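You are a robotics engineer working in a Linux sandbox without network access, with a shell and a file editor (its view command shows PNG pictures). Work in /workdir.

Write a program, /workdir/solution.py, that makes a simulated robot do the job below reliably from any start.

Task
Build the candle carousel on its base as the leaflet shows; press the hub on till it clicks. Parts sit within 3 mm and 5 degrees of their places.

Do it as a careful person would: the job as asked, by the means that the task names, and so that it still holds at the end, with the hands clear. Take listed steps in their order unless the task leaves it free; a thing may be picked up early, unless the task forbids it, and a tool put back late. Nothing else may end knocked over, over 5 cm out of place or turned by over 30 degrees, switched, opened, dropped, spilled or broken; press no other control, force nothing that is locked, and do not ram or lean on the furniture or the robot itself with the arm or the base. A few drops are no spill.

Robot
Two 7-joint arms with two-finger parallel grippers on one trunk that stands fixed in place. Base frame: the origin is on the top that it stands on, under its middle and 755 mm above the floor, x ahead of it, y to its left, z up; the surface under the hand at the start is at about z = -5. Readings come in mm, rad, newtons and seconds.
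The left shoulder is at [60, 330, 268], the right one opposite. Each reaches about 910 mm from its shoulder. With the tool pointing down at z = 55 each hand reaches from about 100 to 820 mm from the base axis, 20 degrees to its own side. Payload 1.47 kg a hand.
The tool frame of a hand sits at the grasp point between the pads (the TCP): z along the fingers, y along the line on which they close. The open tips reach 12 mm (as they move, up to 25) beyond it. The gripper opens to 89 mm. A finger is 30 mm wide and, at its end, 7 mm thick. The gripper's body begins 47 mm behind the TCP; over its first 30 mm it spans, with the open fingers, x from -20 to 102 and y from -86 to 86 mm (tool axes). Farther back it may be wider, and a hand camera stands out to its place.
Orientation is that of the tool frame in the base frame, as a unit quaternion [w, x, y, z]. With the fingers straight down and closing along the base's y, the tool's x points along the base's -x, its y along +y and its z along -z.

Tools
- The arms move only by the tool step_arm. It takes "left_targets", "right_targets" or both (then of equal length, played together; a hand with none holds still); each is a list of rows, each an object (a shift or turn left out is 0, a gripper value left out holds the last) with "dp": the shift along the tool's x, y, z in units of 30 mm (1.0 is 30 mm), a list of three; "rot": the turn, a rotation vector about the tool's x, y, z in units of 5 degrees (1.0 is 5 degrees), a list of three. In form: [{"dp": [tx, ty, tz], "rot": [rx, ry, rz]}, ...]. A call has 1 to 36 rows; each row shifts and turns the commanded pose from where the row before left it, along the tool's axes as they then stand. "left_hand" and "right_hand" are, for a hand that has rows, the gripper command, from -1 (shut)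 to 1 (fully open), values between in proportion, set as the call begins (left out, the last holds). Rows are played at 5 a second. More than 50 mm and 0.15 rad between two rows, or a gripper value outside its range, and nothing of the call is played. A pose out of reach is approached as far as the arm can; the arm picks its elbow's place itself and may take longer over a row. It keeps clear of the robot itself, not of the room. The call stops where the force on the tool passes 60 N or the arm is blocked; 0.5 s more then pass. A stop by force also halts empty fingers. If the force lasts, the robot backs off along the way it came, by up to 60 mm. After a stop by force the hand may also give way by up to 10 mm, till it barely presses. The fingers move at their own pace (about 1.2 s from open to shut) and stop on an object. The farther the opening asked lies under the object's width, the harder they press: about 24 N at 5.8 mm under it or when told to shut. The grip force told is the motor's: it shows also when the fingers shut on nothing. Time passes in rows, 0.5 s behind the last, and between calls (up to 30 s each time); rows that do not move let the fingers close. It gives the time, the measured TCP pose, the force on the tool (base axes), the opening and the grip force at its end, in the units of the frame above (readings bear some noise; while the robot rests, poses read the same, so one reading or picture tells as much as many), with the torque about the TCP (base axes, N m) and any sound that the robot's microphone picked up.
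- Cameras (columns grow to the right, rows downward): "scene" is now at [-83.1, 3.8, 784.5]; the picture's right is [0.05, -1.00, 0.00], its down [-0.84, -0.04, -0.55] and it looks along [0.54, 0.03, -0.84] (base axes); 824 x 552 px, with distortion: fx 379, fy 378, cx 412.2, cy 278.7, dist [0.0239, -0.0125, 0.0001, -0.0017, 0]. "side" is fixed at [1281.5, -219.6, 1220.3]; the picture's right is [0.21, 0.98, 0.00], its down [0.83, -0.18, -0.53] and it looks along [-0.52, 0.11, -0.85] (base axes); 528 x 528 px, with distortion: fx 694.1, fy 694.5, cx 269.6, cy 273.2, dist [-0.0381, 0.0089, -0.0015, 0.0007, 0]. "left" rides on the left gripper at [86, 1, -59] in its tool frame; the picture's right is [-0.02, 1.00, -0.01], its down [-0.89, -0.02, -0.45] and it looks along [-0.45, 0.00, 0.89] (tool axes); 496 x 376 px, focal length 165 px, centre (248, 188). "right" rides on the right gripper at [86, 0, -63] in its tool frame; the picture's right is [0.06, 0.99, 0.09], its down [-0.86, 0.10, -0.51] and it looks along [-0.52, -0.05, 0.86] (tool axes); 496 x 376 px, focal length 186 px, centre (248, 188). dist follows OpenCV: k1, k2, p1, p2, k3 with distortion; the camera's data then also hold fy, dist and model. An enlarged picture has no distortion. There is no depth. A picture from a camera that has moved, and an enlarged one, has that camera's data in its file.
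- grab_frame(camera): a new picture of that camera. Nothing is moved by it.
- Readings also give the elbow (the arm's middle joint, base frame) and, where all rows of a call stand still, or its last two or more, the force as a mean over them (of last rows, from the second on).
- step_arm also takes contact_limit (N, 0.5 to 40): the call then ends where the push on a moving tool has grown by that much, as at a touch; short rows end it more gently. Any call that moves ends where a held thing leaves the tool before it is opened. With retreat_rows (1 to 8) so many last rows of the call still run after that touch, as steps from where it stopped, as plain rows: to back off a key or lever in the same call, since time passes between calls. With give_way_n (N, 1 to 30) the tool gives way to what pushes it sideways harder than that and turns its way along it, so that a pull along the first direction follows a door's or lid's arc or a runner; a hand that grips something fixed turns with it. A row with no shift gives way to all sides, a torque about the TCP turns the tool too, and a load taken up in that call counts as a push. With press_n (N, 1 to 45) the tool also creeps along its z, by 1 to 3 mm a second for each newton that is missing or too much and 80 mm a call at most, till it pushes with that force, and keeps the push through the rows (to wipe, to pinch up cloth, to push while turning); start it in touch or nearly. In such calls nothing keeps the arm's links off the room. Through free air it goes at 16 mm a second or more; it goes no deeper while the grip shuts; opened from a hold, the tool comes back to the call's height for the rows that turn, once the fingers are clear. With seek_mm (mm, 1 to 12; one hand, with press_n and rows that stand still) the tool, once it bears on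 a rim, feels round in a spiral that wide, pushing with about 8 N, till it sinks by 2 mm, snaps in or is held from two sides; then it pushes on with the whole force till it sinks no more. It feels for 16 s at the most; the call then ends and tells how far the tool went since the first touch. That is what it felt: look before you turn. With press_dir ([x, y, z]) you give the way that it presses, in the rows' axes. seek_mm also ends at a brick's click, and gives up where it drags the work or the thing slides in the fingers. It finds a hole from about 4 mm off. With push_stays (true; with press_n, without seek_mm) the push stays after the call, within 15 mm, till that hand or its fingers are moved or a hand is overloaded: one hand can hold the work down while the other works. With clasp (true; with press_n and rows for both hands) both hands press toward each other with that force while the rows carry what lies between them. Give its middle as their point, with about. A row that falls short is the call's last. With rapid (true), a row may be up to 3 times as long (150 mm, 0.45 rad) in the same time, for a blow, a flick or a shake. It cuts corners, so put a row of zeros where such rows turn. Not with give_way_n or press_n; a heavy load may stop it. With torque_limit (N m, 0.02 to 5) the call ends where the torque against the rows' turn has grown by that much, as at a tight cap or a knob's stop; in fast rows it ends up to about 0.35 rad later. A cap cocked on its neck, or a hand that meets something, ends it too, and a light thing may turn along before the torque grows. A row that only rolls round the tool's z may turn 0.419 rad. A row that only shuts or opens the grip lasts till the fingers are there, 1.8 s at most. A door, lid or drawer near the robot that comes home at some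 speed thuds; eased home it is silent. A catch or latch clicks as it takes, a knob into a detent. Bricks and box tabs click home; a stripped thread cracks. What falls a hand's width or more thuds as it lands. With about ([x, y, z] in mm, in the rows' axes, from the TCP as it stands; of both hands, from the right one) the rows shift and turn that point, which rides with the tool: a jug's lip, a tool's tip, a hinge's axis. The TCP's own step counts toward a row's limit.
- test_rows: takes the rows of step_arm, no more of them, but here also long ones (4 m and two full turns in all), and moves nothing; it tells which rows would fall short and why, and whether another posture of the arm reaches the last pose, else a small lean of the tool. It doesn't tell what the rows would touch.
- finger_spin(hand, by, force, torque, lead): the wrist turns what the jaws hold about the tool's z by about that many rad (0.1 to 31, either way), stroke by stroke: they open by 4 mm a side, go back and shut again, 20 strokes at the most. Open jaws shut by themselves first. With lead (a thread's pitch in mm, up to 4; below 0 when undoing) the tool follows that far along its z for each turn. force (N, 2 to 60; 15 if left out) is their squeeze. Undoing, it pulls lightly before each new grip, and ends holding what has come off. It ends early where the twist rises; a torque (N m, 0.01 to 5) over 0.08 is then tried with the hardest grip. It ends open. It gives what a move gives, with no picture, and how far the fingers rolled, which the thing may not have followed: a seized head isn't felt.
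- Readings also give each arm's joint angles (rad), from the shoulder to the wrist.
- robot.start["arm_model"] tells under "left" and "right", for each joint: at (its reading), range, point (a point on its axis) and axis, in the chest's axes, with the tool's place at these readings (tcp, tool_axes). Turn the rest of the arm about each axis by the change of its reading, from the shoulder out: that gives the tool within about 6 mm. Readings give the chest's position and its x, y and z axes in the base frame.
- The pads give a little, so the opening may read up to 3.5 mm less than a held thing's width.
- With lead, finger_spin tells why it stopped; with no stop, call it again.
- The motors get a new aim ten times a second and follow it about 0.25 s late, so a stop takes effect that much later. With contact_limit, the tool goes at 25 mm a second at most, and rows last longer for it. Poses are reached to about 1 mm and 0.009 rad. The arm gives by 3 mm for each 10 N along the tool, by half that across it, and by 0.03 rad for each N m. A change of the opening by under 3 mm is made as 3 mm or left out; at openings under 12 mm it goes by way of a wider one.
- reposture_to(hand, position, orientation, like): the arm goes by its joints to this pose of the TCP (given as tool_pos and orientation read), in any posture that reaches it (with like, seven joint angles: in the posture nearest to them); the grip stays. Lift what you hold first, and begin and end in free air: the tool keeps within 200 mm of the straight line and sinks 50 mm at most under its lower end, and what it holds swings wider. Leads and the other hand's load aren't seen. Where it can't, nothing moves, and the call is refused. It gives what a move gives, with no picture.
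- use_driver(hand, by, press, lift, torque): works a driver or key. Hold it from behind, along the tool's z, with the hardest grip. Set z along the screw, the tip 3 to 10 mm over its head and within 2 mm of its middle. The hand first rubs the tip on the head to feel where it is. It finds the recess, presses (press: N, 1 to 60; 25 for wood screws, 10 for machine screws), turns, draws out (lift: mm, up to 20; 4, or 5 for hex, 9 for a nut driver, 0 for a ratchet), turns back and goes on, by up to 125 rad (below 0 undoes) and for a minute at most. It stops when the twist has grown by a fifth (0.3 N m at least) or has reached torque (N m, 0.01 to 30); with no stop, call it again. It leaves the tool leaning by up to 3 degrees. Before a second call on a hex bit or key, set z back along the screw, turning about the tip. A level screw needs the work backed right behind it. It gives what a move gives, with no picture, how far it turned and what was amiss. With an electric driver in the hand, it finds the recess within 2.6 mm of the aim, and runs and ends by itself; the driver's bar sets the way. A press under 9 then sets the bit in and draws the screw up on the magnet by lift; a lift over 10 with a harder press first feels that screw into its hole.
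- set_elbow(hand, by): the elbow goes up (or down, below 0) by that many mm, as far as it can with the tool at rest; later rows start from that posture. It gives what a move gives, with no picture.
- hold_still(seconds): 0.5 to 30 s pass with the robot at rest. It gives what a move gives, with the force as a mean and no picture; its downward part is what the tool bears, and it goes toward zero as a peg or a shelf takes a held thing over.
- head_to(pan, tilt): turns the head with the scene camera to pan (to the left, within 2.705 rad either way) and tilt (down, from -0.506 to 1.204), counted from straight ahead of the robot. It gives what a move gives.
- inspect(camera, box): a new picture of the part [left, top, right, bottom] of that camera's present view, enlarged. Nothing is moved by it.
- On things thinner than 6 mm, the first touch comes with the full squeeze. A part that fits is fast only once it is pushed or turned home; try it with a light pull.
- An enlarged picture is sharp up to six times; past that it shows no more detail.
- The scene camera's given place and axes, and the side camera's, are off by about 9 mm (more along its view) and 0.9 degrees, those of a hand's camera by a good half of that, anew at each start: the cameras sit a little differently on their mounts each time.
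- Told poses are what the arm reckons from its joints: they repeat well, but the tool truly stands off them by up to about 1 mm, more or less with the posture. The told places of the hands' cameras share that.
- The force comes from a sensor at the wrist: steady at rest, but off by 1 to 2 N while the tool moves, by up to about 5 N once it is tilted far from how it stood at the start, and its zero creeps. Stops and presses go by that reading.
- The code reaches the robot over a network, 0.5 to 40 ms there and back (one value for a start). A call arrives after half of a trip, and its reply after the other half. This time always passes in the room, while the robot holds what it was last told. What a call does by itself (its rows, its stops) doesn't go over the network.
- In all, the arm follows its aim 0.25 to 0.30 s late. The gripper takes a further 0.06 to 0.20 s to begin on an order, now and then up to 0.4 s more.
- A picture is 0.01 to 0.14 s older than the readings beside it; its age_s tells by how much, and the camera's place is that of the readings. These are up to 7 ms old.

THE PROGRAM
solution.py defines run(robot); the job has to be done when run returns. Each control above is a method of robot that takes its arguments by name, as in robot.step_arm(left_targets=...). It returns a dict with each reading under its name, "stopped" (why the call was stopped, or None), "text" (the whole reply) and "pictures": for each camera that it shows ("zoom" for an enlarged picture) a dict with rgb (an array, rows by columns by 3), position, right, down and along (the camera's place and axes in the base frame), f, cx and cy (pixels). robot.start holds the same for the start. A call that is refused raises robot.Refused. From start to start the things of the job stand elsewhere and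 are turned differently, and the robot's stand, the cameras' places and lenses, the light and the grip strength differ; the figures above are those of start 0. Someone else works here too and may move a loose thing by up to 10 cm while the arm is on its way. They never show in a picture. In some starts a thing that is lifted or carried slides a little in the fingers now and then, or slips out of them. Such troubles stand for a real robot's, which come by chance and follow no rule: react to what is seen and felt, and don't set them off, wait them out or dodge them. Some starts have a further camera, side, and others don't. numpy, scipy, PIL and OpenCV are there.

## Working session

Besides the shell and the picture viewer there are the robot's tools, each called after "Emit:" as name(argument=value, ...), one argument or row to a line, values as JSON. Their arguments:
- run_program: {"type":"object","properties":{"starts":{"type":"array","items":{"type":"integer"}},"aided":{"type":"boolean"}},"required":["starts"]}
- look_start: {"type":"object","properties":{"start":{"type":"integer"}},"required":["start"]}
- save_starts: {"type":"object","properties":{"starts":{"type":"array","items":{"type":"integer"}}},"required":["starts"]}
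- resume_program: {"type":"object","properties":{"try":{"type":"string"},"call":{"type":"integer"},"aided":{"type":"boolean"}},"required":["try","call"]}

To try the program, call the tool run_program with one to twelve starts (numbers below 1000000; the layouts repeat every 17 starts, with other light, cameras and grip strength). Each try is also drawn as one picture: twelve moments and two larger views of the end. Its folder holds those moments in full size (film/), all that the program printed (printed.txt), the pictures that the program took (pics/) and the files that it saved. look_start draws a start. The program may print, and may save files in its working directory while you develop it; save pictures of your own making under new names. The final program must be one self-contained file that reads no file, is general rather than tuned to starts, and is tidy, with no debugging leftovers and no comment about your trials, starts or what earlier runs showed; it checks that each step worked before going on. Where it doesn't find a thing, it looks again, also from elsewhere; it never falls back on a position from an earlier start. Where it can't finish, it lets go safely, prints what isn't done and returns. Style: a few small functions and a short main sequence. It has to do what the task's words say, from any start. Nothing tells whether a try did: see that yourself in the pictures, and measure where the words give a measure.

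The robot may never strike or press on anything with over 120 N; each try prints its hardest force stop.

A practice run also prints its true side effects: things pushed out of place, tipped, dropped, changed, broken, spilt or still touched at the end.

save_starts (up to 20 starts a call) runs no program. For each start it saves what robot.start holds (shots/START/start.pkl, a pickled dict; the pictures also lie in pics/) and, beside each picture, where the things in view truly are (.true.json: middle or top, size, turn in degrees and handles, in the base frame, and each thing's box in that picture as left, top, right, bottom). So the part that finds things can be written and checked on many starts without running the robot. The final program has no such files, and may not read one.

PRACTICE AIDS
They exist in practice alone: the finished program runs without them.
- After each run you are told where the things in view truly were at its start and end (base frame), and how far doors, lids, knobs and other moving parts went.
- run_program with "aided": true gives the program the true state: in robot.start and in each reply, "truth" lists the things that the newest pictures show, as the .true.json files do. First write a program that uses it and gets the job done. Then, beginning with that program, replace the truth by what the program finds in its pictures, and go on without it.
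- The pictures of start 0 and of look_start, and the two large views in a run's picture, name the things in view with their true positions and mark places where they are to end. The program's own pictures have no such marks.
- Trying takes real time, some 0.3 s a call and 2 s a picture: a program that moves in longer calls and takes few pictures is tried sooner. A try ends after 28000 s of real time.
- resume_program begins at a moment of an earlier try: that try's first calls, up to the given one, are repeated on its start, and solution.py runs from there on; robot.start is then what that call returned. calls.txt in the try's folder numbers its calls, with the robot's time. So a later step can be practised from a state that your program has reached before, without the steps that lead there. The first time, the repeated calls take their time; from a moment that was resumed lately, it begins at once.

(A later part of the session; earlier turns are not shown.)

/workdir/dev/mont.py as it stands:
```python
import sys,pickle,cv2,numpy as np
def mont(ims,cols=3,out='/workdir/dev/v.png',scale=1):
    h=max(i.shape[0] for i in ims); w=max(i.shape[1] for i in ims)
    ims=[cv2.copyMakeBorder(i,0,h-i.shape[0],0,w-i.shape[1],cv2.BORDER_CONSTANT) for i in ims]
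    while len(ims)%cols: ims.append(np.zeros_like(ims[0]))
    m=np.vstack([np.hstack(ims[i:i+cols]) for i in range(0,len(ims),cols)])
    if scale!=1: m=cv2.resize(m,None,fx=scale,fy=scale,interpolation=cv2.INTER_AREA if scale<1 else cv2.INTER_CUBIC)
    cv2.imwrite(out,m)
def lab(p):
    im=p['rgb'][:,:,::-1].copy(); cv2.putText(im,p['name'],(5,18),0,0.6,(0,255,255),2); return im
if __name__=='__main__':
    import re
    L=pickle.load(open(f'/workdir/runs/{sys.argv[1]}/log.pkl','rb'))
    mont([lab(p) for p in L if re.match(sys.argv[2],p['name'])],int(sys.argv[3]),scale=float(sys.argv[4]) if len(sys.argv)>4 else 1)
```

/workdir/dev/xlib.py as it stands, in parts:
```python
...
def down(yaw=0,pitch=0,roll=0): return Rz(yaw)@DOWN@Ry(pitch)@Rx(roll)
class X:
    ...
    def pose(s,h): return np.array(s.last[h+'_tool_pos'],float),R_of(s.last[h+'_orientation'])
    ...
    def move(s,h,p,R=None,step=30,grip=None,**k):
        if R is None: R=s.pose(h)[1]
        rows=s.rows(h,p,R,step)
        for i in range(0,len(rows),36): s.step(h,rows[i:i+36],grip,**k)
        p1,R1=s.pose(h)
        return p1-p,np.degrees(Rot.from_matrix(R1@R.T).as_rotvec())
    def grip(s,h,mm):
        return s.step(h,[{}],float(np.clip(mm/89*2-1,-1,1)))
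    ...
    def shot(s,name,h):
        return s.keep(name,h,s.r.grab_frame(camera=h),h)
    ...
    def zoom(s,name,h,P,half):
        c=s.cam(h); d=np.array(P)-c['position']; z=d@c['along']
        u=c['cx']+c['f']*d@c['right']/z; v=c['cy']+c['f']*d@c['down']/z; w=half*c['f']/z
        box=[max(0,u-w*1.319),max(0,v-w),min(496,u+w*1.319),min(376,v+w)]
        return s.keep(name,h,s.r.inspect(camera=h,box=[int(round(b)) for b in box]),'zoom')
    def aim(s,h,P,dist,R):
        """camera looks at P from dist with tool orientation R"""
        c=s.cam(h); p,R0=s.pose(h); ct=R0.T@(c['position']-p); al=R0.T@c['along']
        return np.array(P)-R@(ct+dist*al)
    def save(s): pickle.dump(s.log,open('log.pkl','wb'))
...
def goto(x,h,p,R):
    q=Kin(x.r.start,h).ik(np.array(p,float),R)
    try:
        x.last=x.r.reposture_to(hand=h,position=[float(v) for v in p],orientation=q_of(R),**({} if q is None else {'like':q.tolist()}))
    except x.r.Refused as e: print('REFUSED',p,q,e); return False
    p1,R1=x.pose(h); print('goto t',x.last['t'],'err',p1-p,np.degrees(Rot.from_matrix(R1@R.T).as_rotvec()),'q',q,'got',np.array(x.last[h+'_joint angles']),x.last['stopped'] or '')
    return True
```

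View /workdir/dev/v.png

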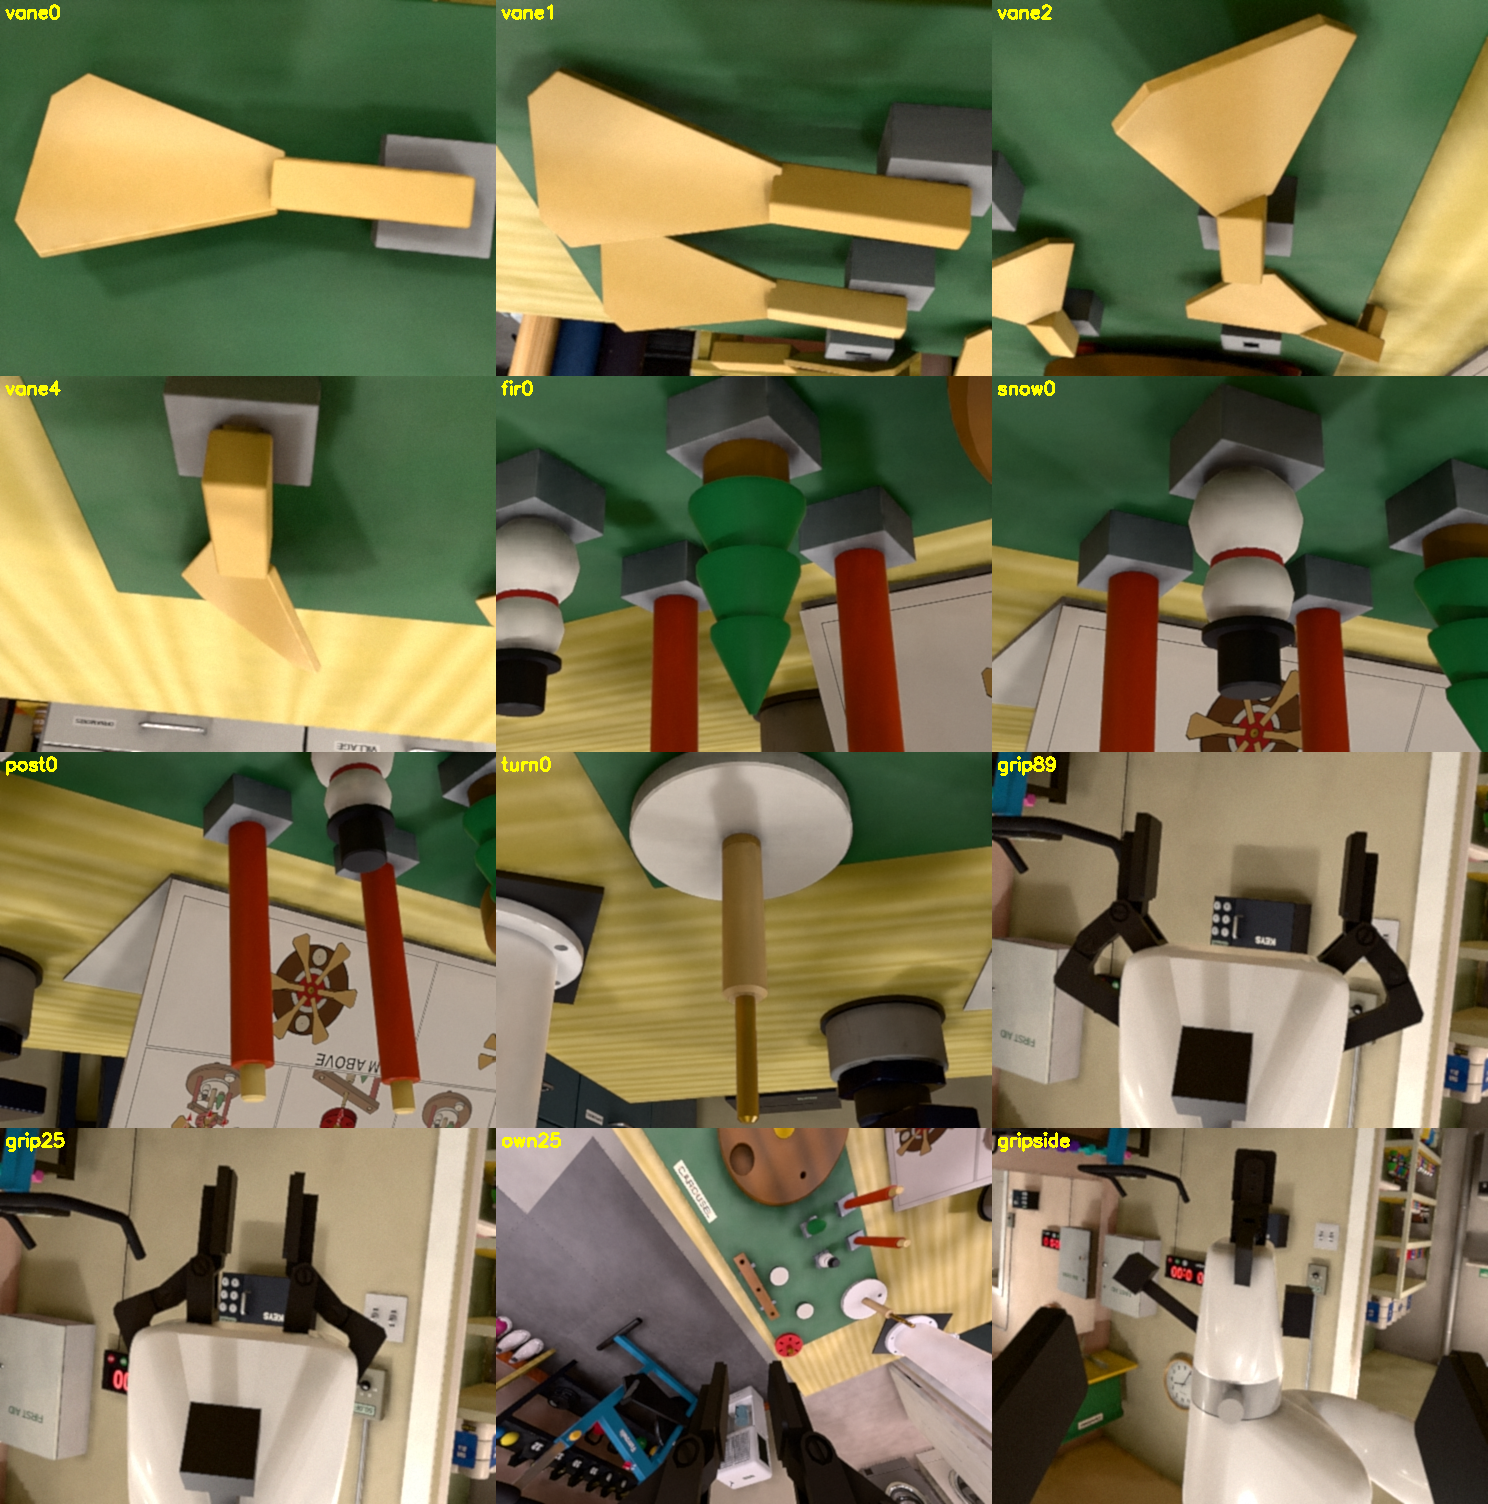

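```bash
cd /workdir/dev
cat > meas.py <<'E'
import numpy as np, cv2, pickle
from scipy.spatial.transform import Rotation as Rot
from scipy.optimize import least_squares
from scipy.ndimage import map_coordinates
from mont import mont
np.set_printoptions(precision=2,suppress=True,linewidth=160)
def load(run): return {p['name']:p for p in pickle.load(open(f'/workdir/runs/{run}/log.pkl','rb'))}
def cam(p,k):
    R=np.array([p['right'],p['down'],p['along']]).T
    U,_,V=np.linalg.svd(R); R=U@V
    return p['position']+R@k[:3],R@Rot.from_rotvec(np.radians(k[3:6])).as_matrix()
def proj(p,k,P):
    C,R=cam(p,k); d=(P-C)@R
    return np.stack([p['cx']+p['f']*d[...,0]/d[...,2],p['cy']+p['f']*d[...,1]/d[...,2]],-1)
def ray(p,k,uv):
    C,R=cam(p,k); uv=np.array(uv,float)
    d=np.stack([(uv[...,0]-p['cx'])/p['f'],(uv[...,1]-p['cy'])/p['f'],np.ones(uv.shape[:-1])],-1)@R.T
    return C,d
def circ(c,r,n=48):
    a=np.arange(n)*2*np.pi/n; return np.array(c)+r*np.stack([np.cos(a),np.sin(a),0*a],1)
def normals(uv):
    t=np.roll(uv,-1,0)-np.roll(uv,1,0); t/=np.linalg.norm(t,axis=1)[:,None]; return np.stack([t[:,1],-t[:,0]],1)
def search(p,uv,n,L):
    im=p.setdefault('bl',cv2.GaussianBlur(p['rgb'].astype(np.float32),(0,0),0.7))
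    s=np.arange(-L,L+.01,.5); X=uv[:,None]+s[None,:,None]*n[:,None]
    v=cv2.remap(im,X[...,0].astype(np.float32),X[...,1].astype(np.float32),cv2.INTER_LINEAR,borderMode=cv2.BORDER_REPLICATE)
    g=np.linalg.norm(v[:,2:]-v[:,:-2],axis=2); i=np.clip(g.argmax(1),1,g.shape[1]-2); r=np.arange(len(i))
    a,b,c=g[r,i-1],g[r,i],g[r,i+1]; o=np.clip(.5*(a-c)/(a-2*b+c-1e-6),-1,1)
    return uv+(s[1:-1][i]+.5*o)[:,None]*n,b
def fit(curves,x0,views,Ls=(12,8,5,3,2,2),prior=None):
    """curves(x,view)->k,list of Nx3"""
    x=np.array(x0,float)
    for L in Ls:
        M=[]
        for p in views:
            k,cs=curves(x,p); uv=[proj(p,k,c) for c in cs]; n=np.vstack([normals(u) for u in uv]); e,g=search(p,np.vstack(uv),n,L); M.append((e,n,g>4))
        def res(x):
            o=[]
            for p,(e,n,w) in zip(views,M):
                k,cs=curves(x,p); o.append(((proj(p,k,np.vstack(cs))-e)*n).sum(1)*w)
            if prior: o.append(prior(x))
            return np.concatenate(o)
        r=least_squares(res,x,loss='cauchy',f_scale=max(.4,L/5),max_nfev=20); x=r.x
    print('median res',np.median(np.abs(r.fun)))
    return x
def draw(p,k,cs,sc=2):
    im=cv2.resize(p['rgb'][:,:,::-1],None,fx=sc,fy=sc,interpolation=cv2.INTER_CUBIC)
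    for c in cs:
        for u in proj(p,k,c): cv2.circle(im,(int(round((u[0]+.5)*sc-.5)),int(round((u[1]+.5)*sc-.5))),1,(255,255,0),-1)
    return im
E
cat > m1.py <<'E'
from meas import *
L=load('005_start0'); V=[L[f'basez{i}'] for i in (0,1,2,3,4,5)]
def curves(x,p):
    k=x[:6]; c=x[6:9]; a=np.radians(x[9]); u=np.array([np.cos(a),np.sin(a),0]); v=np.array([-u[1],u[0],0])
    return k,[circ(c+s*x[10]*u,x[11],24) for s in (1,-1)]+[circ(c+s*x[12]*v,x[13]) for s in (1,-1)]+[circ(c+[0,0,x[15]],x[14])]
x=[0,0,0,0,0,0,454,-78,37,-59,70,5,75,20,16,.5]
x=fit(curves,x,V,Ls=(14,12,10,8,5,3,2,2),prior=lambda x:x[:6]/[5,5,5,.5,.5,.5]*.1); print(x)
mont([draw(p,*curves(x,p),1) for p in V])
np.save('kleft0.npy',x[:6])
E
python3 m1.py
```

```text
median res 0.4194581383925471
[  1.39   2.15  10.15   0.46  -0.51   1.53 455.54 -77.15  36.44 -60.1   69.23   4.84  73.22  19.61  15.72   2.93]
```

View /workdir/dev/v.png

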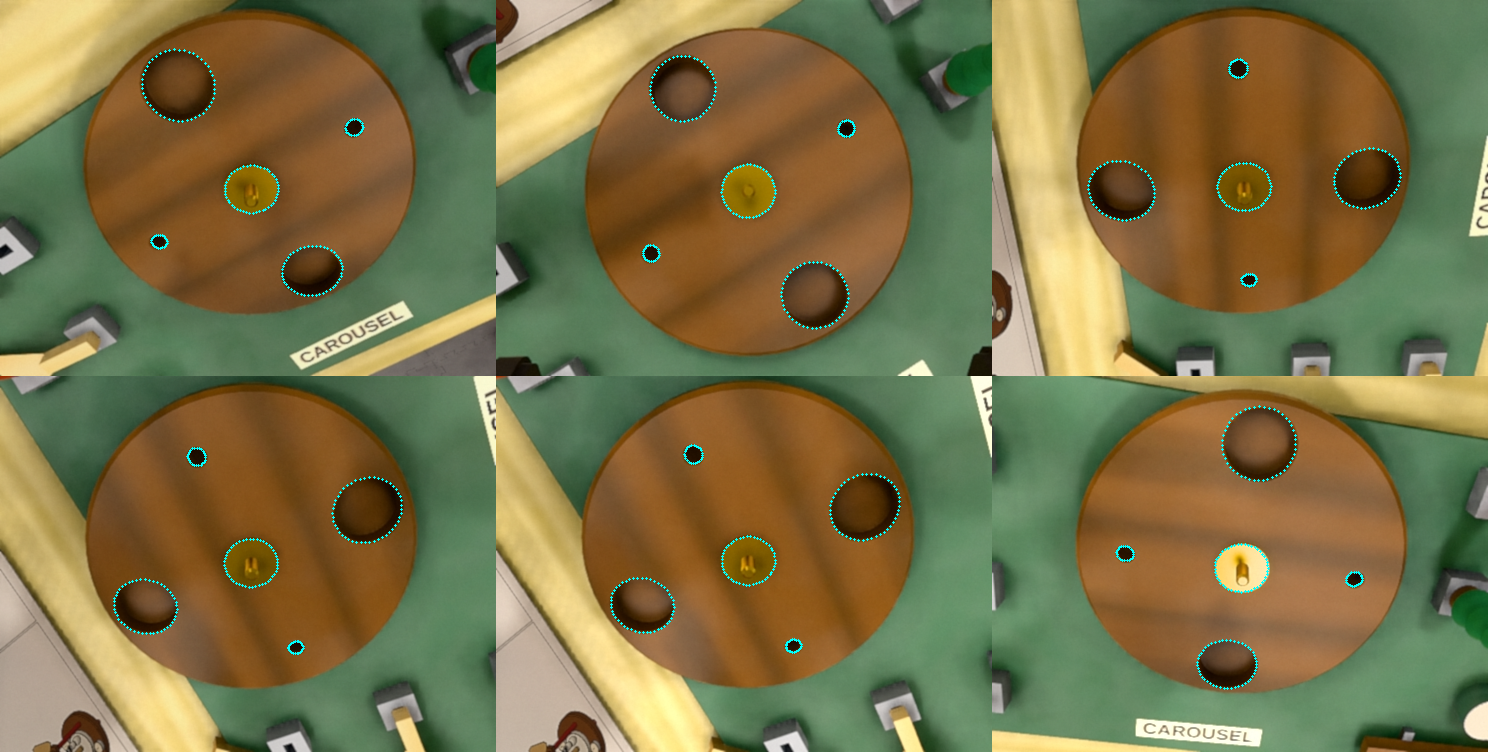

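```bash
cd /workdir/dev
sed -i "s/; print('goto t'.*$//" xlib.py
cat > e3.py <<'E'
def run(robot):
    x=X(robot); B=np.array([454,-78,38.])
    for h,o,park,sg in (('left','right',[330,-560,350],1),('right','left',[330,560,350],-1)):
        goto(x,o,park,down(sg*60))
        views=[(0,0,230),(0,25,230),(50,-10,300),(100,0,200),(100,25,300),(150,0,260),(200,0,200),(200,-15,300),(250,0,260),(290,10,200)]
        for i,(yaw,pit,dist) in enumerate(views):
            R=down(sg*(yaw-(10 if sg>0 else 0)),pit); p=x.aim(h,B,dist,R)
            if goto(x,h,p+[0,0,60],R):
                x.move(h,p,R); x.last=robot.hold_still(seconds=0.6)
                x.zoom(f'{h}B{i}',h,B,105)
                if i in(0,5):
                    x.zoom(f'{h}C{i}',h,B,40); x.shot(f'{h}F{i}',h)
                x.move(h,p+[0,0,60],R)
        goto(x,h,[520,sg*150,300],down(sg*20,20))
        goto(x,h,[330,-sg*0+(-60 if h=='right' else 200),330],down(sg*20,0))
        for g in (89,60,40,16,8,0):
            x.grip(h,g); p,R=x.pose(h); x.zoom(f'{h}G{g}',h,p+R@[0,0,5],55 if g>30 else 30)
        x.grip(h,89)
    h='right'
    for n,V,half,views in [('vane',[600,-411,25.],50,[(30,27,200),(30,-30,200),(-60,-20,200),(-150,-20,200),(-240,-20,200)]),('lying',[780,-277,15.],55,[(0,10,200),(50,-30,200),(-90,-25,200)])]:
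      for i,(yaw,pit,dist) in enumerate(views):
        R=down(yaw,pit); p=x.aim(h,V,dist,R)
        if goto(x,h,p+[0,0,60],R):
            x.move(h,p,R); x.last=robot.hold_still(seconds=0.6); x.zoom(f'{n}{i}',h,V,half); x.move(h,p+[0,0,60],R)
    x.save()
E
cat xlib.py e3.py > ../solution.py
```

```text
(no output)
```

Emit:
run_program(
  starts=[0],
)

```text
start 0: the program ran to its end; ended at 177 s after 164 calls; force stops 0; side effects: none; picture: runs/007_start0/film.png
truly, at the start (base frame, mm): carousel base middle [454.0, -78.0, 31.0], turned -59.0 degrees; carousel turntable middle [232.0, 214.0, 75.0], turned -160.0 degrees; carousel fir middle [386.0, 57.0, 48.0], turned 120.0 degrees; carousel snowman middle [351.0, 118.0, 43.0], turned 120.0 degrees; tealight middle [442.0, 150.0, 18.0], turned -94.0 degrees; carousel post middle [325.0, 22.0, 73.0], turned 120.0 degrees; tealight middle [374.0, 235.0, 18.0], turned 17.0 degrees; carousel post middle [290.0, 83.0, 73.0], turned 120.0 degrees; carousel beam middle [486.0, 179.0, 20.0], turned -60.0 degrees; carousel vane middle [683.0, -195.0, 25.0], turned -60.0 degrees; carousel vane middle [605.0, -240.0, 25.0], turned -60.0 degrees; carousel vane middle [495.0, -276.0, 13.0], turned -15.0 degrees; carousel vane middle [780.0, -277.0, 15.0], turned 148.0 degrees; carousel vane middle [678.0, -365.0, 25.0], turned -60.0 degrees; carousel vane middle [600.0, -411.0, 25.0], turned -60.0 degrees; vane hub middle [400.0, 341.0, 32.0], turned -91.0 degrees
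truly, at the end (base frame, mm): carousel base middle [454.0, -78.0, 31.0], turned -59.0 degrees; carousel turntable middle [232.0, 214.0, 75.0], turned -160.0 degrees; carousel fir middle [386.0, 57.0, 48.0], turned 120.0 degrees; carousel snowman middle [351.0, 118.0, 43.0], turned 120.0 degrees; tealight middle [442.0, 150.0, 18.0], turned -94.0 degrees; carousel post middle [325.0, 22.0, 73.0], turned 120.0 degrees; tealight middle [374.0, 235.0, 18.0], turned 17.0 degrees; carousel post middle [290.0, 83.0, 73.0], turned 120.0 degrees; carousel beam middle [486.0, 179.0, 20.0], turned -60.0 degrees; carousel vane middle [683.0, -195.0, 25.0], turned -60.0 degrees; carousel vane middle [605.0, -240.0, 25.0], turned -60.0 degrees; carousel vane middle [495.0, -276.0, 13.0], turned -15.0 degrees; carousel vane middle [780.0, -277.0, 15.0], turned 148.0 degrees; carousel vane middle [678.0, -365.0, 25.0], turned -60.0 degrees; carousel vane middle [600.0, -411.0, 25.0], turned -60.0 degrees; vane hub middle [400.0, 341.0, 32.0], turned -91.0 degrees
REFUSED [500.13 -85.75 238.84] None it found no way there; nothing moved
REFUSED [553.71 -61.08 288.33] None it found no way there; nothing moved
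REFUSED [ 783.3  -267.7   184.92] None it found no way there; nothing moved
REFUSED [ 789.3  -216.65  166.93] None it found no way there; nothing moved
```

```bash
cd /workdir/dev; cat > m2.py <<'E'
from meas import *
L=load('007_start0')
for h in ('left','right'):
    V=[p for n,p in L.items() if n.startswith(h+'B')]
    def marks(c,yaw,x):
        a=np.radians(yaw); u=np.array([np.cos(a),np.sin(a),0]); v=np.array([-u[1],u[0],0])
        return [circ(c+s*x[10]*u,x[11],24) for s in (1,-1)]+[circ(c+s*x[12]*v,x[13]) for s in (1,-1)]+[circ(c+[0,0,x[15]],x[14])]
    def curves(x,p): return x[:6],marks(x[6:9],x[9],x)
    x=[0,0,0,0,0,0,454,-78,37,-59,70,5,74,20,16,2]
    x=fit(curves,x,V,Ls=(16,14,12,10,8,5,3,2,2),prior=lambda x:x[:6]/[5,5,5,.5,.5,.5]*.1); print(h,x)
    np.save(f'k{h}0.npy',x[:6])
    # per-view free pose of the base
    for p in V:
        def c1(y,p):
            R=Rot.from_rotvec(np.radians(y[3:])).as_matrix(); return x[:6],[(c-x[6:9])@R.T+x[6:9]+y[:3] for c in marks(x[6:9],x[9],x)]
        import io,contextlib
        with contextlib.redirect_stdout(io.StringIO()) as o: y=fit(c1,np.zeros(6),[p],Ls=(4,3,2,2))
        print(p['name'],y,o.getvalue()[11:16],p['f'],p['cx'],p['cy'])
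E
python3 m2.py; python3 mont.py 007_start0 'leftG(89|16|0)|rightG(89|16|0)|leftC0|rightC5|lying' 3
```

```text
median res 0.37960554726044826
left [ -2.15   0.41   5.95   0.1    0.18   0.13 455.25 -77.48  37.14 -58.69  70.17   4.84  74.3   19.86  16.05   3.37]
leftB0 [ 0.4   0.05 -0.67 -0.01 -0.78 -0.  ] 0.326 414.4 246.7 189.3
leftB2 [-0.28 -0.13  0.45 -0.36  0.11 -0.04] 0.355 537.0 248.0 186.4
leftB3 [ 0.04  0.1  -0.33  0.21 -0.19  0.02] 0.206 357.7 250.2 186.9
leftB4 [-0.14 -0.02  0.02  0.17 -1.13 -0.02] 0.299 537.0 248.0 189.6
leftB5 [-0.12  0.2  -0.09  0.2  -0.41 -0.09] 0.270 465.3 246.6 186.6
leftB6 [ 0.34 -0.1   0.58  0.41 -0.19 -0.14] 0.298 358.0 248.0 188.0
leftB8 [ 0.02  0.26  0.45 -0.02 -0.47  0.13] 0.243 465.3 246.6 186.6
leftB9 [-0.13 -0.33 -0.79 -0.41 -0.37  0.1 ] 0.221 357.7 248.0 189.1
median res 0.38539223828316005
right [  2.4    3.95   6.98   0.43  -0.68   0.52 454.6  -78.59  36.48 -59.02  69.8    4.76  73.85  19.72  16.01   3.31]
rightB0 [ 0.29  0.26 -0.75 -0.24 -0.34 -0.1 ] 0.296 409.4 246.9 188.0
rightB1 [-0.13 -0.06 -0.12 -0.01 -0.61  0.06] 0.344 410.8 245.8 188.0
rightB2 [ 0.33 -0.45 -0.22 -0.3  -0.37  0.09] 0.334 537.2 249.4 188.0
rightB3 [-0.31 -0.09 -0.21 -0.5  -0.01  0.11] 0.268 358.4 249.0 189.9
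rightB4 [-0.14  0.05  0.35  0.24 -0.6   0.07] 0.264 537.2 249.4 188.0
rightB5 [ 0.21  0.1   0.52 -0.03 -0.31 -0.09] 0.295 467.6 249.3 189.3
rightB6 [ 0.06  0.01 -0.    0.03 -0.3  -0.17] 0.201 356.3 249.9 188.0
rightB7 [-0.23 -0.01 -0.65 -0.21 -0.07 -0.09] 0.352 535.6 250.9 188.0
rightB8 [-0.05 -0.07 -0.1  -0.11 -0.34 -0.05] 0.313 465.6 246.7 188.0
rightB9 [-0.01  0.13  0.08  0.24 -0.07  0.08] 0.299 359.8 246.1 188.0
```

View /workdir/dev/v.png

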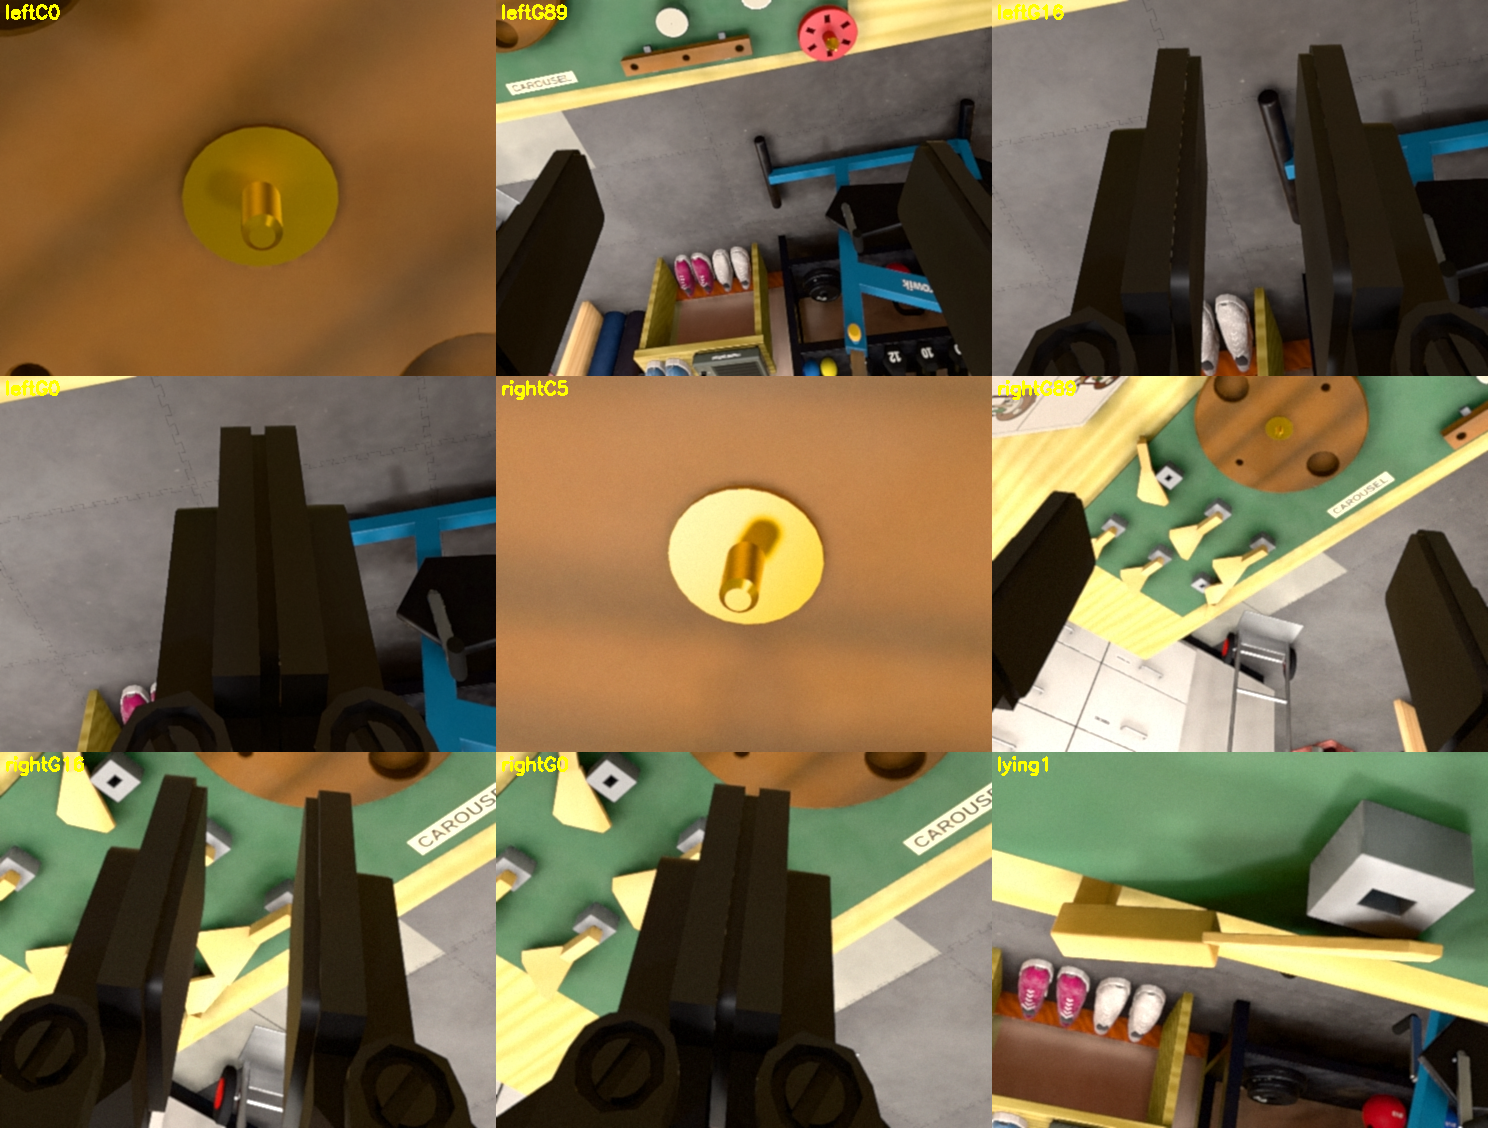

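```bash
cd /workdir/dev; cat >> meas.py <<'E'
def lathe(prof,n=48):
    return np.vstack([circ([0,0,z],r,n) for r,z in prof])
def box(x0,x1,y0,y1,z0,z1): return np.array([[x,y,z] for x in(x0,x1) for y in(y0,y1) for z in(z0,z1)],float)
def outline(pieces,p,k,step=5):
    """pieces: list of (verts world, tag); tag 'mark' = flat curve. returns piece idx,i,j,t,normal"""
    C,_=cam(p,k); H,W=p['rgb'].shape[:2]; lab=np.full((H,W),-1,np.int16); hs=[]
    solid=[a for a in range(len(pieces))]
    order=sorted(solid,key=lambda a:-np.linalg.norm(pieces[a][0].mean(0)-C) if not pieces[a][1].startswith('mark') else 0)
    o2=[]
    for a in order:
        if pieces[a][1].startswith('mark'): continue
        o2.append(a); o2+=[b for b in solid if pieces[b][1]==f'mark{a}']
    uv=[proj(p,k,v) for v,_ in pieces]; hull=[cv2.convexHull(u.astype(np.float32),returnPoints=False)[:,0] for u in uv]
    for a in o2: cv2.fillConvexPoly(lab,np.round(uv[a][hull[a]]*8).astype(np.int32),a,shift=3)
    tags=np.array([t for _,t in pieces]+['bg']); out=[]
    rank=np.r_[np.argsort(o2),-1]
    for a in o2:
        if pieces[a][1].startswith('occ'): continue
        h=hull[a]; P=uv[a][h]; D=np.roll(P,-1,0)-P; l=np.linalg.norm(D,axis=1); cum=np.r_[0,np.cumsum(l)]
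        s=np.arange(step/2,cum[-1],step); e=np.searchsorted(cum,s)-1; t=(s-cum[e])/l[e]
        n=np.stack([D[e,1],-D[e,0]],1)/l[e,None]; q=P[e]+t[:,None]*D[e]
        def L(q): return lab[np.clip(np.round(q[:,1]).astype(int),0,H-1),np.clip(np.round(q[:,0]).astype(int),0,W-1)]
        ok=(L(q-2*n)==a)&(tags[L(q+2*n)]!=tags[a])&(rank[L(q+2*n)]<rank[a])&(q>4).all(1)&(q<[W-5,H-5]).all(1)
        out.append((a,h[e][ok],np.roll(h,-1)[e][ok],t[ok],n[ok]))
    return out
def pts(pieces,ol): return np.vstack([pieces[a][0][i]*(1-t[:,None])+pieces[a][0][j]*t[:,None] for a,i,j,t,n in ol])
def fit2(model,x0,views,sig,Ls=(12,8,6,4,3,2,2),quiet=False):
    x0=np.array(x0,float); x=x0.copy(); sig=np.array(sig,float)
    for L in Ls:
        M=[]
        for p in views:
            k,pc=model(x,p); ol=outline(pc,p,k); n=np.vstack([o[4] for o in ol]); e,g=search(p,proj(p,k,pts(pc,ol)),n,L); M.append((ol,e,n,np.clip(g/20,0,1)))
        def res(x):
            o=[]
            for p,(ol,e,n,w) in zip(views,M):
                k,pc=model(x,p); o.append(((proj(p,k,pts(pc,ol))-e)*n).sum(1)*w)
            return np.concatenate(o+[(x-x0)/sig*.3])
        r=least_squares(res,x,loss='cauchy',f_scale=max(.4,L/5),max_nfev=12); x=r.x
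    if not quiet: print('median res',np.median(np.abs(r.fun)).round(3))
    return x
def show(model,x,p,sc=1):
    k,pc=model(x,p); return draw(p,k,[pts(pc,outline(pc,p,k))],sc)
def place(pieces,t,eul=(0,0,0)):
    R=Rot.from_euler('xyz',eul,degrees=True).as_matrix(); return [(v@R.T+t,c) for v,c in pieces]
E
cat > m3.py <<'E'
from meas import *
L=load('007_start0')
for h in ('left','right'):
    V=[p for n,p in L.items() if n.startswith(h+'B') or n.startswith(h+'C')]
    k0=np.load(f'k{h}0.npy')
    def model(x,p):
        R,zb,ch,rd,zd,rp,zp,hx,hr,hz,rx,rr,rz=x[10:23]
        pc=[(lathe([(R-ch,zb),(R,zb+ch),(R,-ch),(R-ch,0)],96),'brown'),(lathe([(rd,0),(rd,zd)]),'brass'),(lathe([(rp,zd),(rp,zp-1),(rp-1,zp)],24),'pin')]
        pc+=[(circ([s*hx,0,hz],hr,24),'mark0') for s in(1,-1)]+[(circ([0,s*rx,rz],rr),'mark0') for s in(1,-1)]
        return x[:6],place(pc,x[6:9],(0,0,x[9]))
    x=np.r_[k0,454.5,-78,38.5,-59,100,-18,2,16,1,4,17,70,4.8,-1.5,74,19.8,-1.5]
    x=fit2(model,x,V,[5,5,5,.5,.5,.5,5,5,5,5,.01]+[2]*12,Ls=(6,5,4,3,2,2)); print(h,x[:6],x[6:10],'R,zb,ch,rd,zd,rp,zp,hx,hr,hz,rx,rr,rz',x[10:])
    np.save(f'k{h}0b.npy',x[:6])
mont([show(model,x,p,1.5) for p in V[:2]+V[5:7]],2)
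E
python3 m3.py
```

```text
median res 0.276
left [-2.48  0.39  6.14  0.08  0.24  0.34] [455.23 -77.45  40.77 -58.88] R,zb,ch,rd,zd,rp,zp,hx,hr,hz,rx,rr,rz [100.   -26.89   5.21  15.97   0.3    3.99  15.8   70.05   4.82  -3.21  74.29  19.89  -3.76]
median res 0.327
right [ 2.17  4.05  6.18  0.45 -0.64  0.43] [454.57 -78.62  40.01 -58.92] R,zb,ch,rd,zd,rp,zp,hx,hr,hz,rx,rr,rz [100.   -26.47   5.41  16.04  -0.04   3.72  16.1   70.03   4.82  -3.27  74.16  19.81  -3.58]
```

View /workdir/dev/v.png

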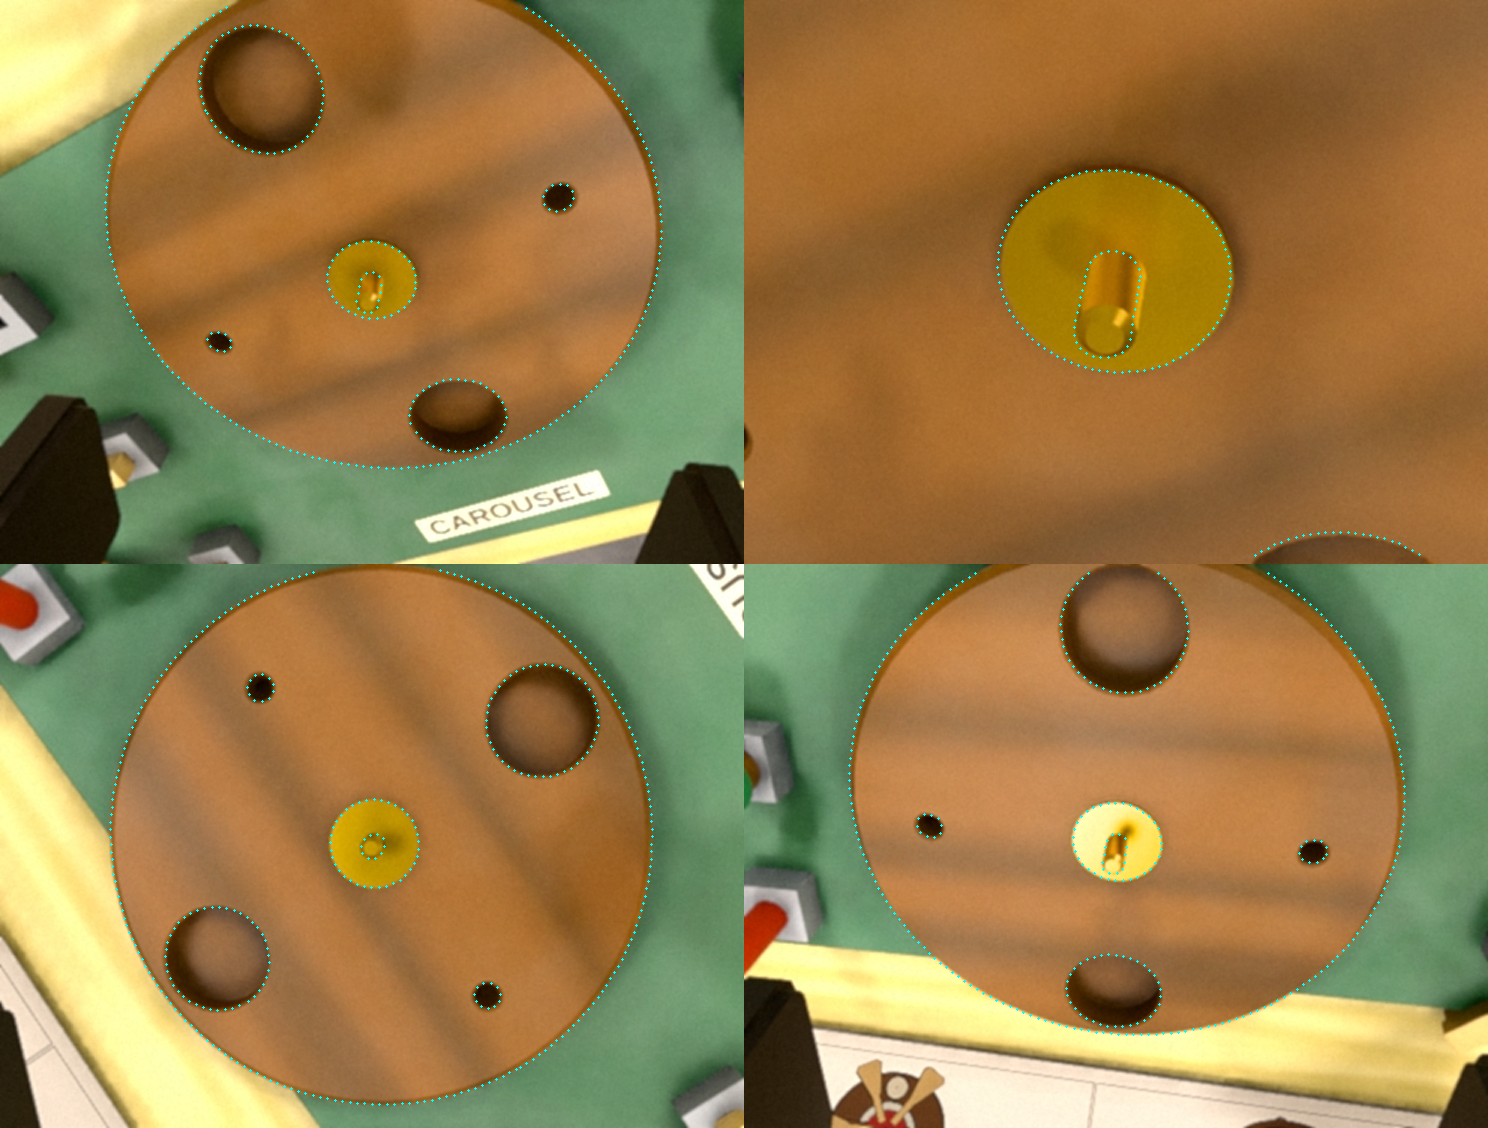

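```bash
cd /workdir/dev; cat > m4.py <<'E'
from meas import *
L=load('007_start0')
for a,b in (('leftF0','leftB0'),('leftF5','leftB5'),('rightF0','rightB0'),('rightF5','rightB5')):
    F,Z=L[a],L[b]; s=F['f']/Z['f']
    u,v=np.meshgrid(np.arange(496.),np.arange(376.))
    W=cv2.remap(F['rgb'],((u-Z['cx'])*s+F['cx']).astype(np.float32),((v-Z['cy'])*s+F['cy']).astype(np.float32),cv2.INTER_CUBIC)
    g=lambda i:cv2.GaussianBlur(i.astype(np.float32).mean(2),(0,0),2)
    _,M=cv2.findTransformECC(g(Z['rgb']),g(W),np.eye(2,3,dtype=np.float32),cv2.MOTION_TRANSLATION)
    print(a,M[:,2],'expected if centres at +.5:',.5-.5/s)
E
python3 m4.py
sed -i "s/return np.stack(\[p\['cx'\]+p\['f'\]\*d\[...,0\]\/d\[...,2\],p\['cy'\]+/return np.stack([p['cx']-.5+p['f']*d[...,0]\/d[...,2],p['cy']-.5+/; s/(uv\[...,0\]-p\['cx'\])/(uv[...,0]+.5-p['cx'])/; s/(uv\[...,1\]-p\['cy'\])/(uv[...,1]+.5-p['cy'])/" meas.py; grep -n "cx" meas.py; python3 m3.py
```

```text
leftF0 [-0.62 -0.7 ] expected if centres at +.5: -0.7588092345078978
leftF5 [-1.34 -1.02] expected if centres at +.5: -0.9134264884568652
rightF0 [-0.52 -0.42] expected if centres at +.5: -0.6023155627355952
rightF5 [-1.1  -0.81] expected if centres at +.5: -0.7590199246095855
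14:    return np.stack([p['cx']-.5+p['f']*d[...,0]/d[...,2],p['cy']-.5+p['f']*d[...,1]/d[...,2]],-1)
17:    d=np.stack([(uv[...,0]+.5-p['cx'])/p['f'],(uv[...,1]+.5-p['cy'])/p['f'],np.ones(uv.shape[:-1])],-1)@R.T
median res 0.262
left [-2.54  0.19  6.15  0.1   0.21  0.14] [455.22 -77.46  40.44 -58.67] R,zb,ch,rd,zd,rp,zp,hx,hr,hz,rx,rr,rz [100.   -26.29   4.88  15.98   0.35   4.    15.9   70.03   4.82  -2.85  74.34  19.85  -3.48]
median res 0.319
right [ 2.02  3.91  6.22  0.48 -0.66  0.36] [454.55 -78.59  39.79 -58.85] R,zb,ch,rd,zd,rp,zp,hx,hr,hz,rx,rr,rz [ 99.99 -26.18   5.19  16.04   0.1    3.84  15.86  70.01   4.82  -3.03  74.15  19.8   -3.38]
```

```bash
cd /workdir/dev
cat > m5.py <<'E'
from meas import *
A=load('005_start0'); B=load('006_start0'); C=load('007_start0')
kl=np.load('kleft0b.npy'); kr=np.load('kright0b.npy')
ims=[]
# hub
def model(x,p):
    R,H,ch,rs,zs,zt,rc,a,b=x[4:13]
    pc=[(lathe([(R-ch,0),(R,ch),(R,H-ch),(R-ch,H)],96),'red'),(lathe([(rs,H),(rs,zs)]),'red'),(lathe([(rs,zs),(1,zt)]),'brass')]
    for i in range(6): pc.append((place([(np.array([[rc+s*a,t*b,H] for s in(1,-1) for t in(1,-1)]),0)],[0,0,0],(0,0,60*i))[0][0],'mark0'))
    return kl,place(pc,x[:3],(0,0,x[3]))
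V=[A[f'hub{i}'] for i in range(3)]
x=fit2(model,[400.5,341,7,-91,37,16,1,8,36,50,25,5.7,3.7],V,[3,3,.3,3,.3]+[3]*8,Ls=(14,10,8,6,4,3,2,2)); print('hub',x[:4],'R,H,ch,rs,zs,zt,rc,a,b',x[4:]); ims+=[show(model,x,p) for p in V[1:]]
# turntable
def model(x,p):
    R,H,ch,rs,zs,rr,zt,hx,hr=x[4:13]
    pc=[(lathe([(R-ch,0),(R,ch),(R,H-ch),(R-ch,H)],96),'white'),(lathe([(rs,H),(rs,zs-1),(rs-1,zs)]),'wood'),(lathe([(rr,zs),(rr,zt-1.5),(rr-1.5,zt)]),'brass')]
    if p is V[0]: pc.append((circ([hx,0,H],hr,24),'mark0'))
    return kl,place(pc,x[:3],(0,0,x[3]))
V=[A['turn0'],B['turn0']]
x=fit2(model,[232.5,214,7,-160,50,12,1,9,90,4,136,33,4.8],V,[3,3,.3,3,.3]+[3]*8,Ls=(14,10,8,6,4,3,2,2)); print('turn',x[:4],'R,H,ch,rs,zs,rr,zt,hx,hr',x[4:]); ims+=[show(model,x,p) for p in V]
# beam
def model(x,p):
    a,b,hx,hr,cr=x[4:9]
    pc=[(box(-a,a,-b,b,0,12),'brown')]+[(circ([s*hx,0,12],hr if s else cr,24),'mark0') for s in(1,0,-1)]
    return kl,place(pc,x[:3],(0,0,x[3]))
V=[A['beam0']]
x=fit2(model,[486.5,179,14,-60,85,12,70,5,5],V,[3,3,2,3,.01]+[3]*4); print('beam',x); ims+=[show(model,x,p) for p in V]
def model(x,p): return kl,place([(lathe([(x[3],0),(x[3],x[4])],64),'a'),(circ([0,0,x[4]],x[3],64),'mark0')],x[:3])
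V=[A['tea0']]
x=fit2(model,[374.5,235,7,19,18],V,[3,3,.3,1,3],Ls=(14,10,8,6,4,3,2,2)); print('tea',x); ims+=[show(model,x,p) for p in V]
def model(x,p):
    r,z1,rt,z2,c=x[3:8]
    return kl,place([(lathe([(r,12),(r,z1-.7),(r-.7,z1)]),'red'),(lathe([(rt,z1),(rt,z2-c),(rt-c,z2)]),'wood')],x[:3])
V=[B['post0']]
x=fit2(model,[290.5,83,11,8,114,4.5,124,1],V,[.5,.5,.3,1,3,3,3,1]); print('post',x); ims+=[show(model,x,p) for p in V]
# profiles: rectify onto the plane through the axis
for n,c in (('fir0',[386.5,57,12]),('snow0',[351.5,118,12])):
    p=B[n]; Cc,_=cam(p,kl); d=np.array(c)-Cc; print(n,'elev',np.degrees(np.arctan2(-d[2]-35,np.hypot(*d[:2]))))
mont(ims,3)
E
python3 m5.py
```

```text
median res 0.298
hub [400.92 342.05   6.01 -90.72] R,H,ch,rs,zs,zt,rc,a,b [37.17 16.66  0.74  8.61 36.53 50.79 25.2   5.71  3.67]
median res 0.321
turn [ 232.4   214.19    7.33 -158.98] R,H,ch,rs,zs,rr,zt,hx,hr [ 50.13  13.37   1.65   8.93  88.9    3.92 134.02  33.85   4.49]
median res 0.105
beam [486.83 179.66  14.73 -59.81  85.    12.03  69.84   5.16   4.44]
median res 0.162
tea [375.31 235.34   7.02  19.36  20.32]
median res 0.186
post [290.05  82.77  11.83   7.83 111.77   4.36 119.43  -4.27]
fir0 elev 24.20405596895753
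snow0 elev 22.977167716182016
```

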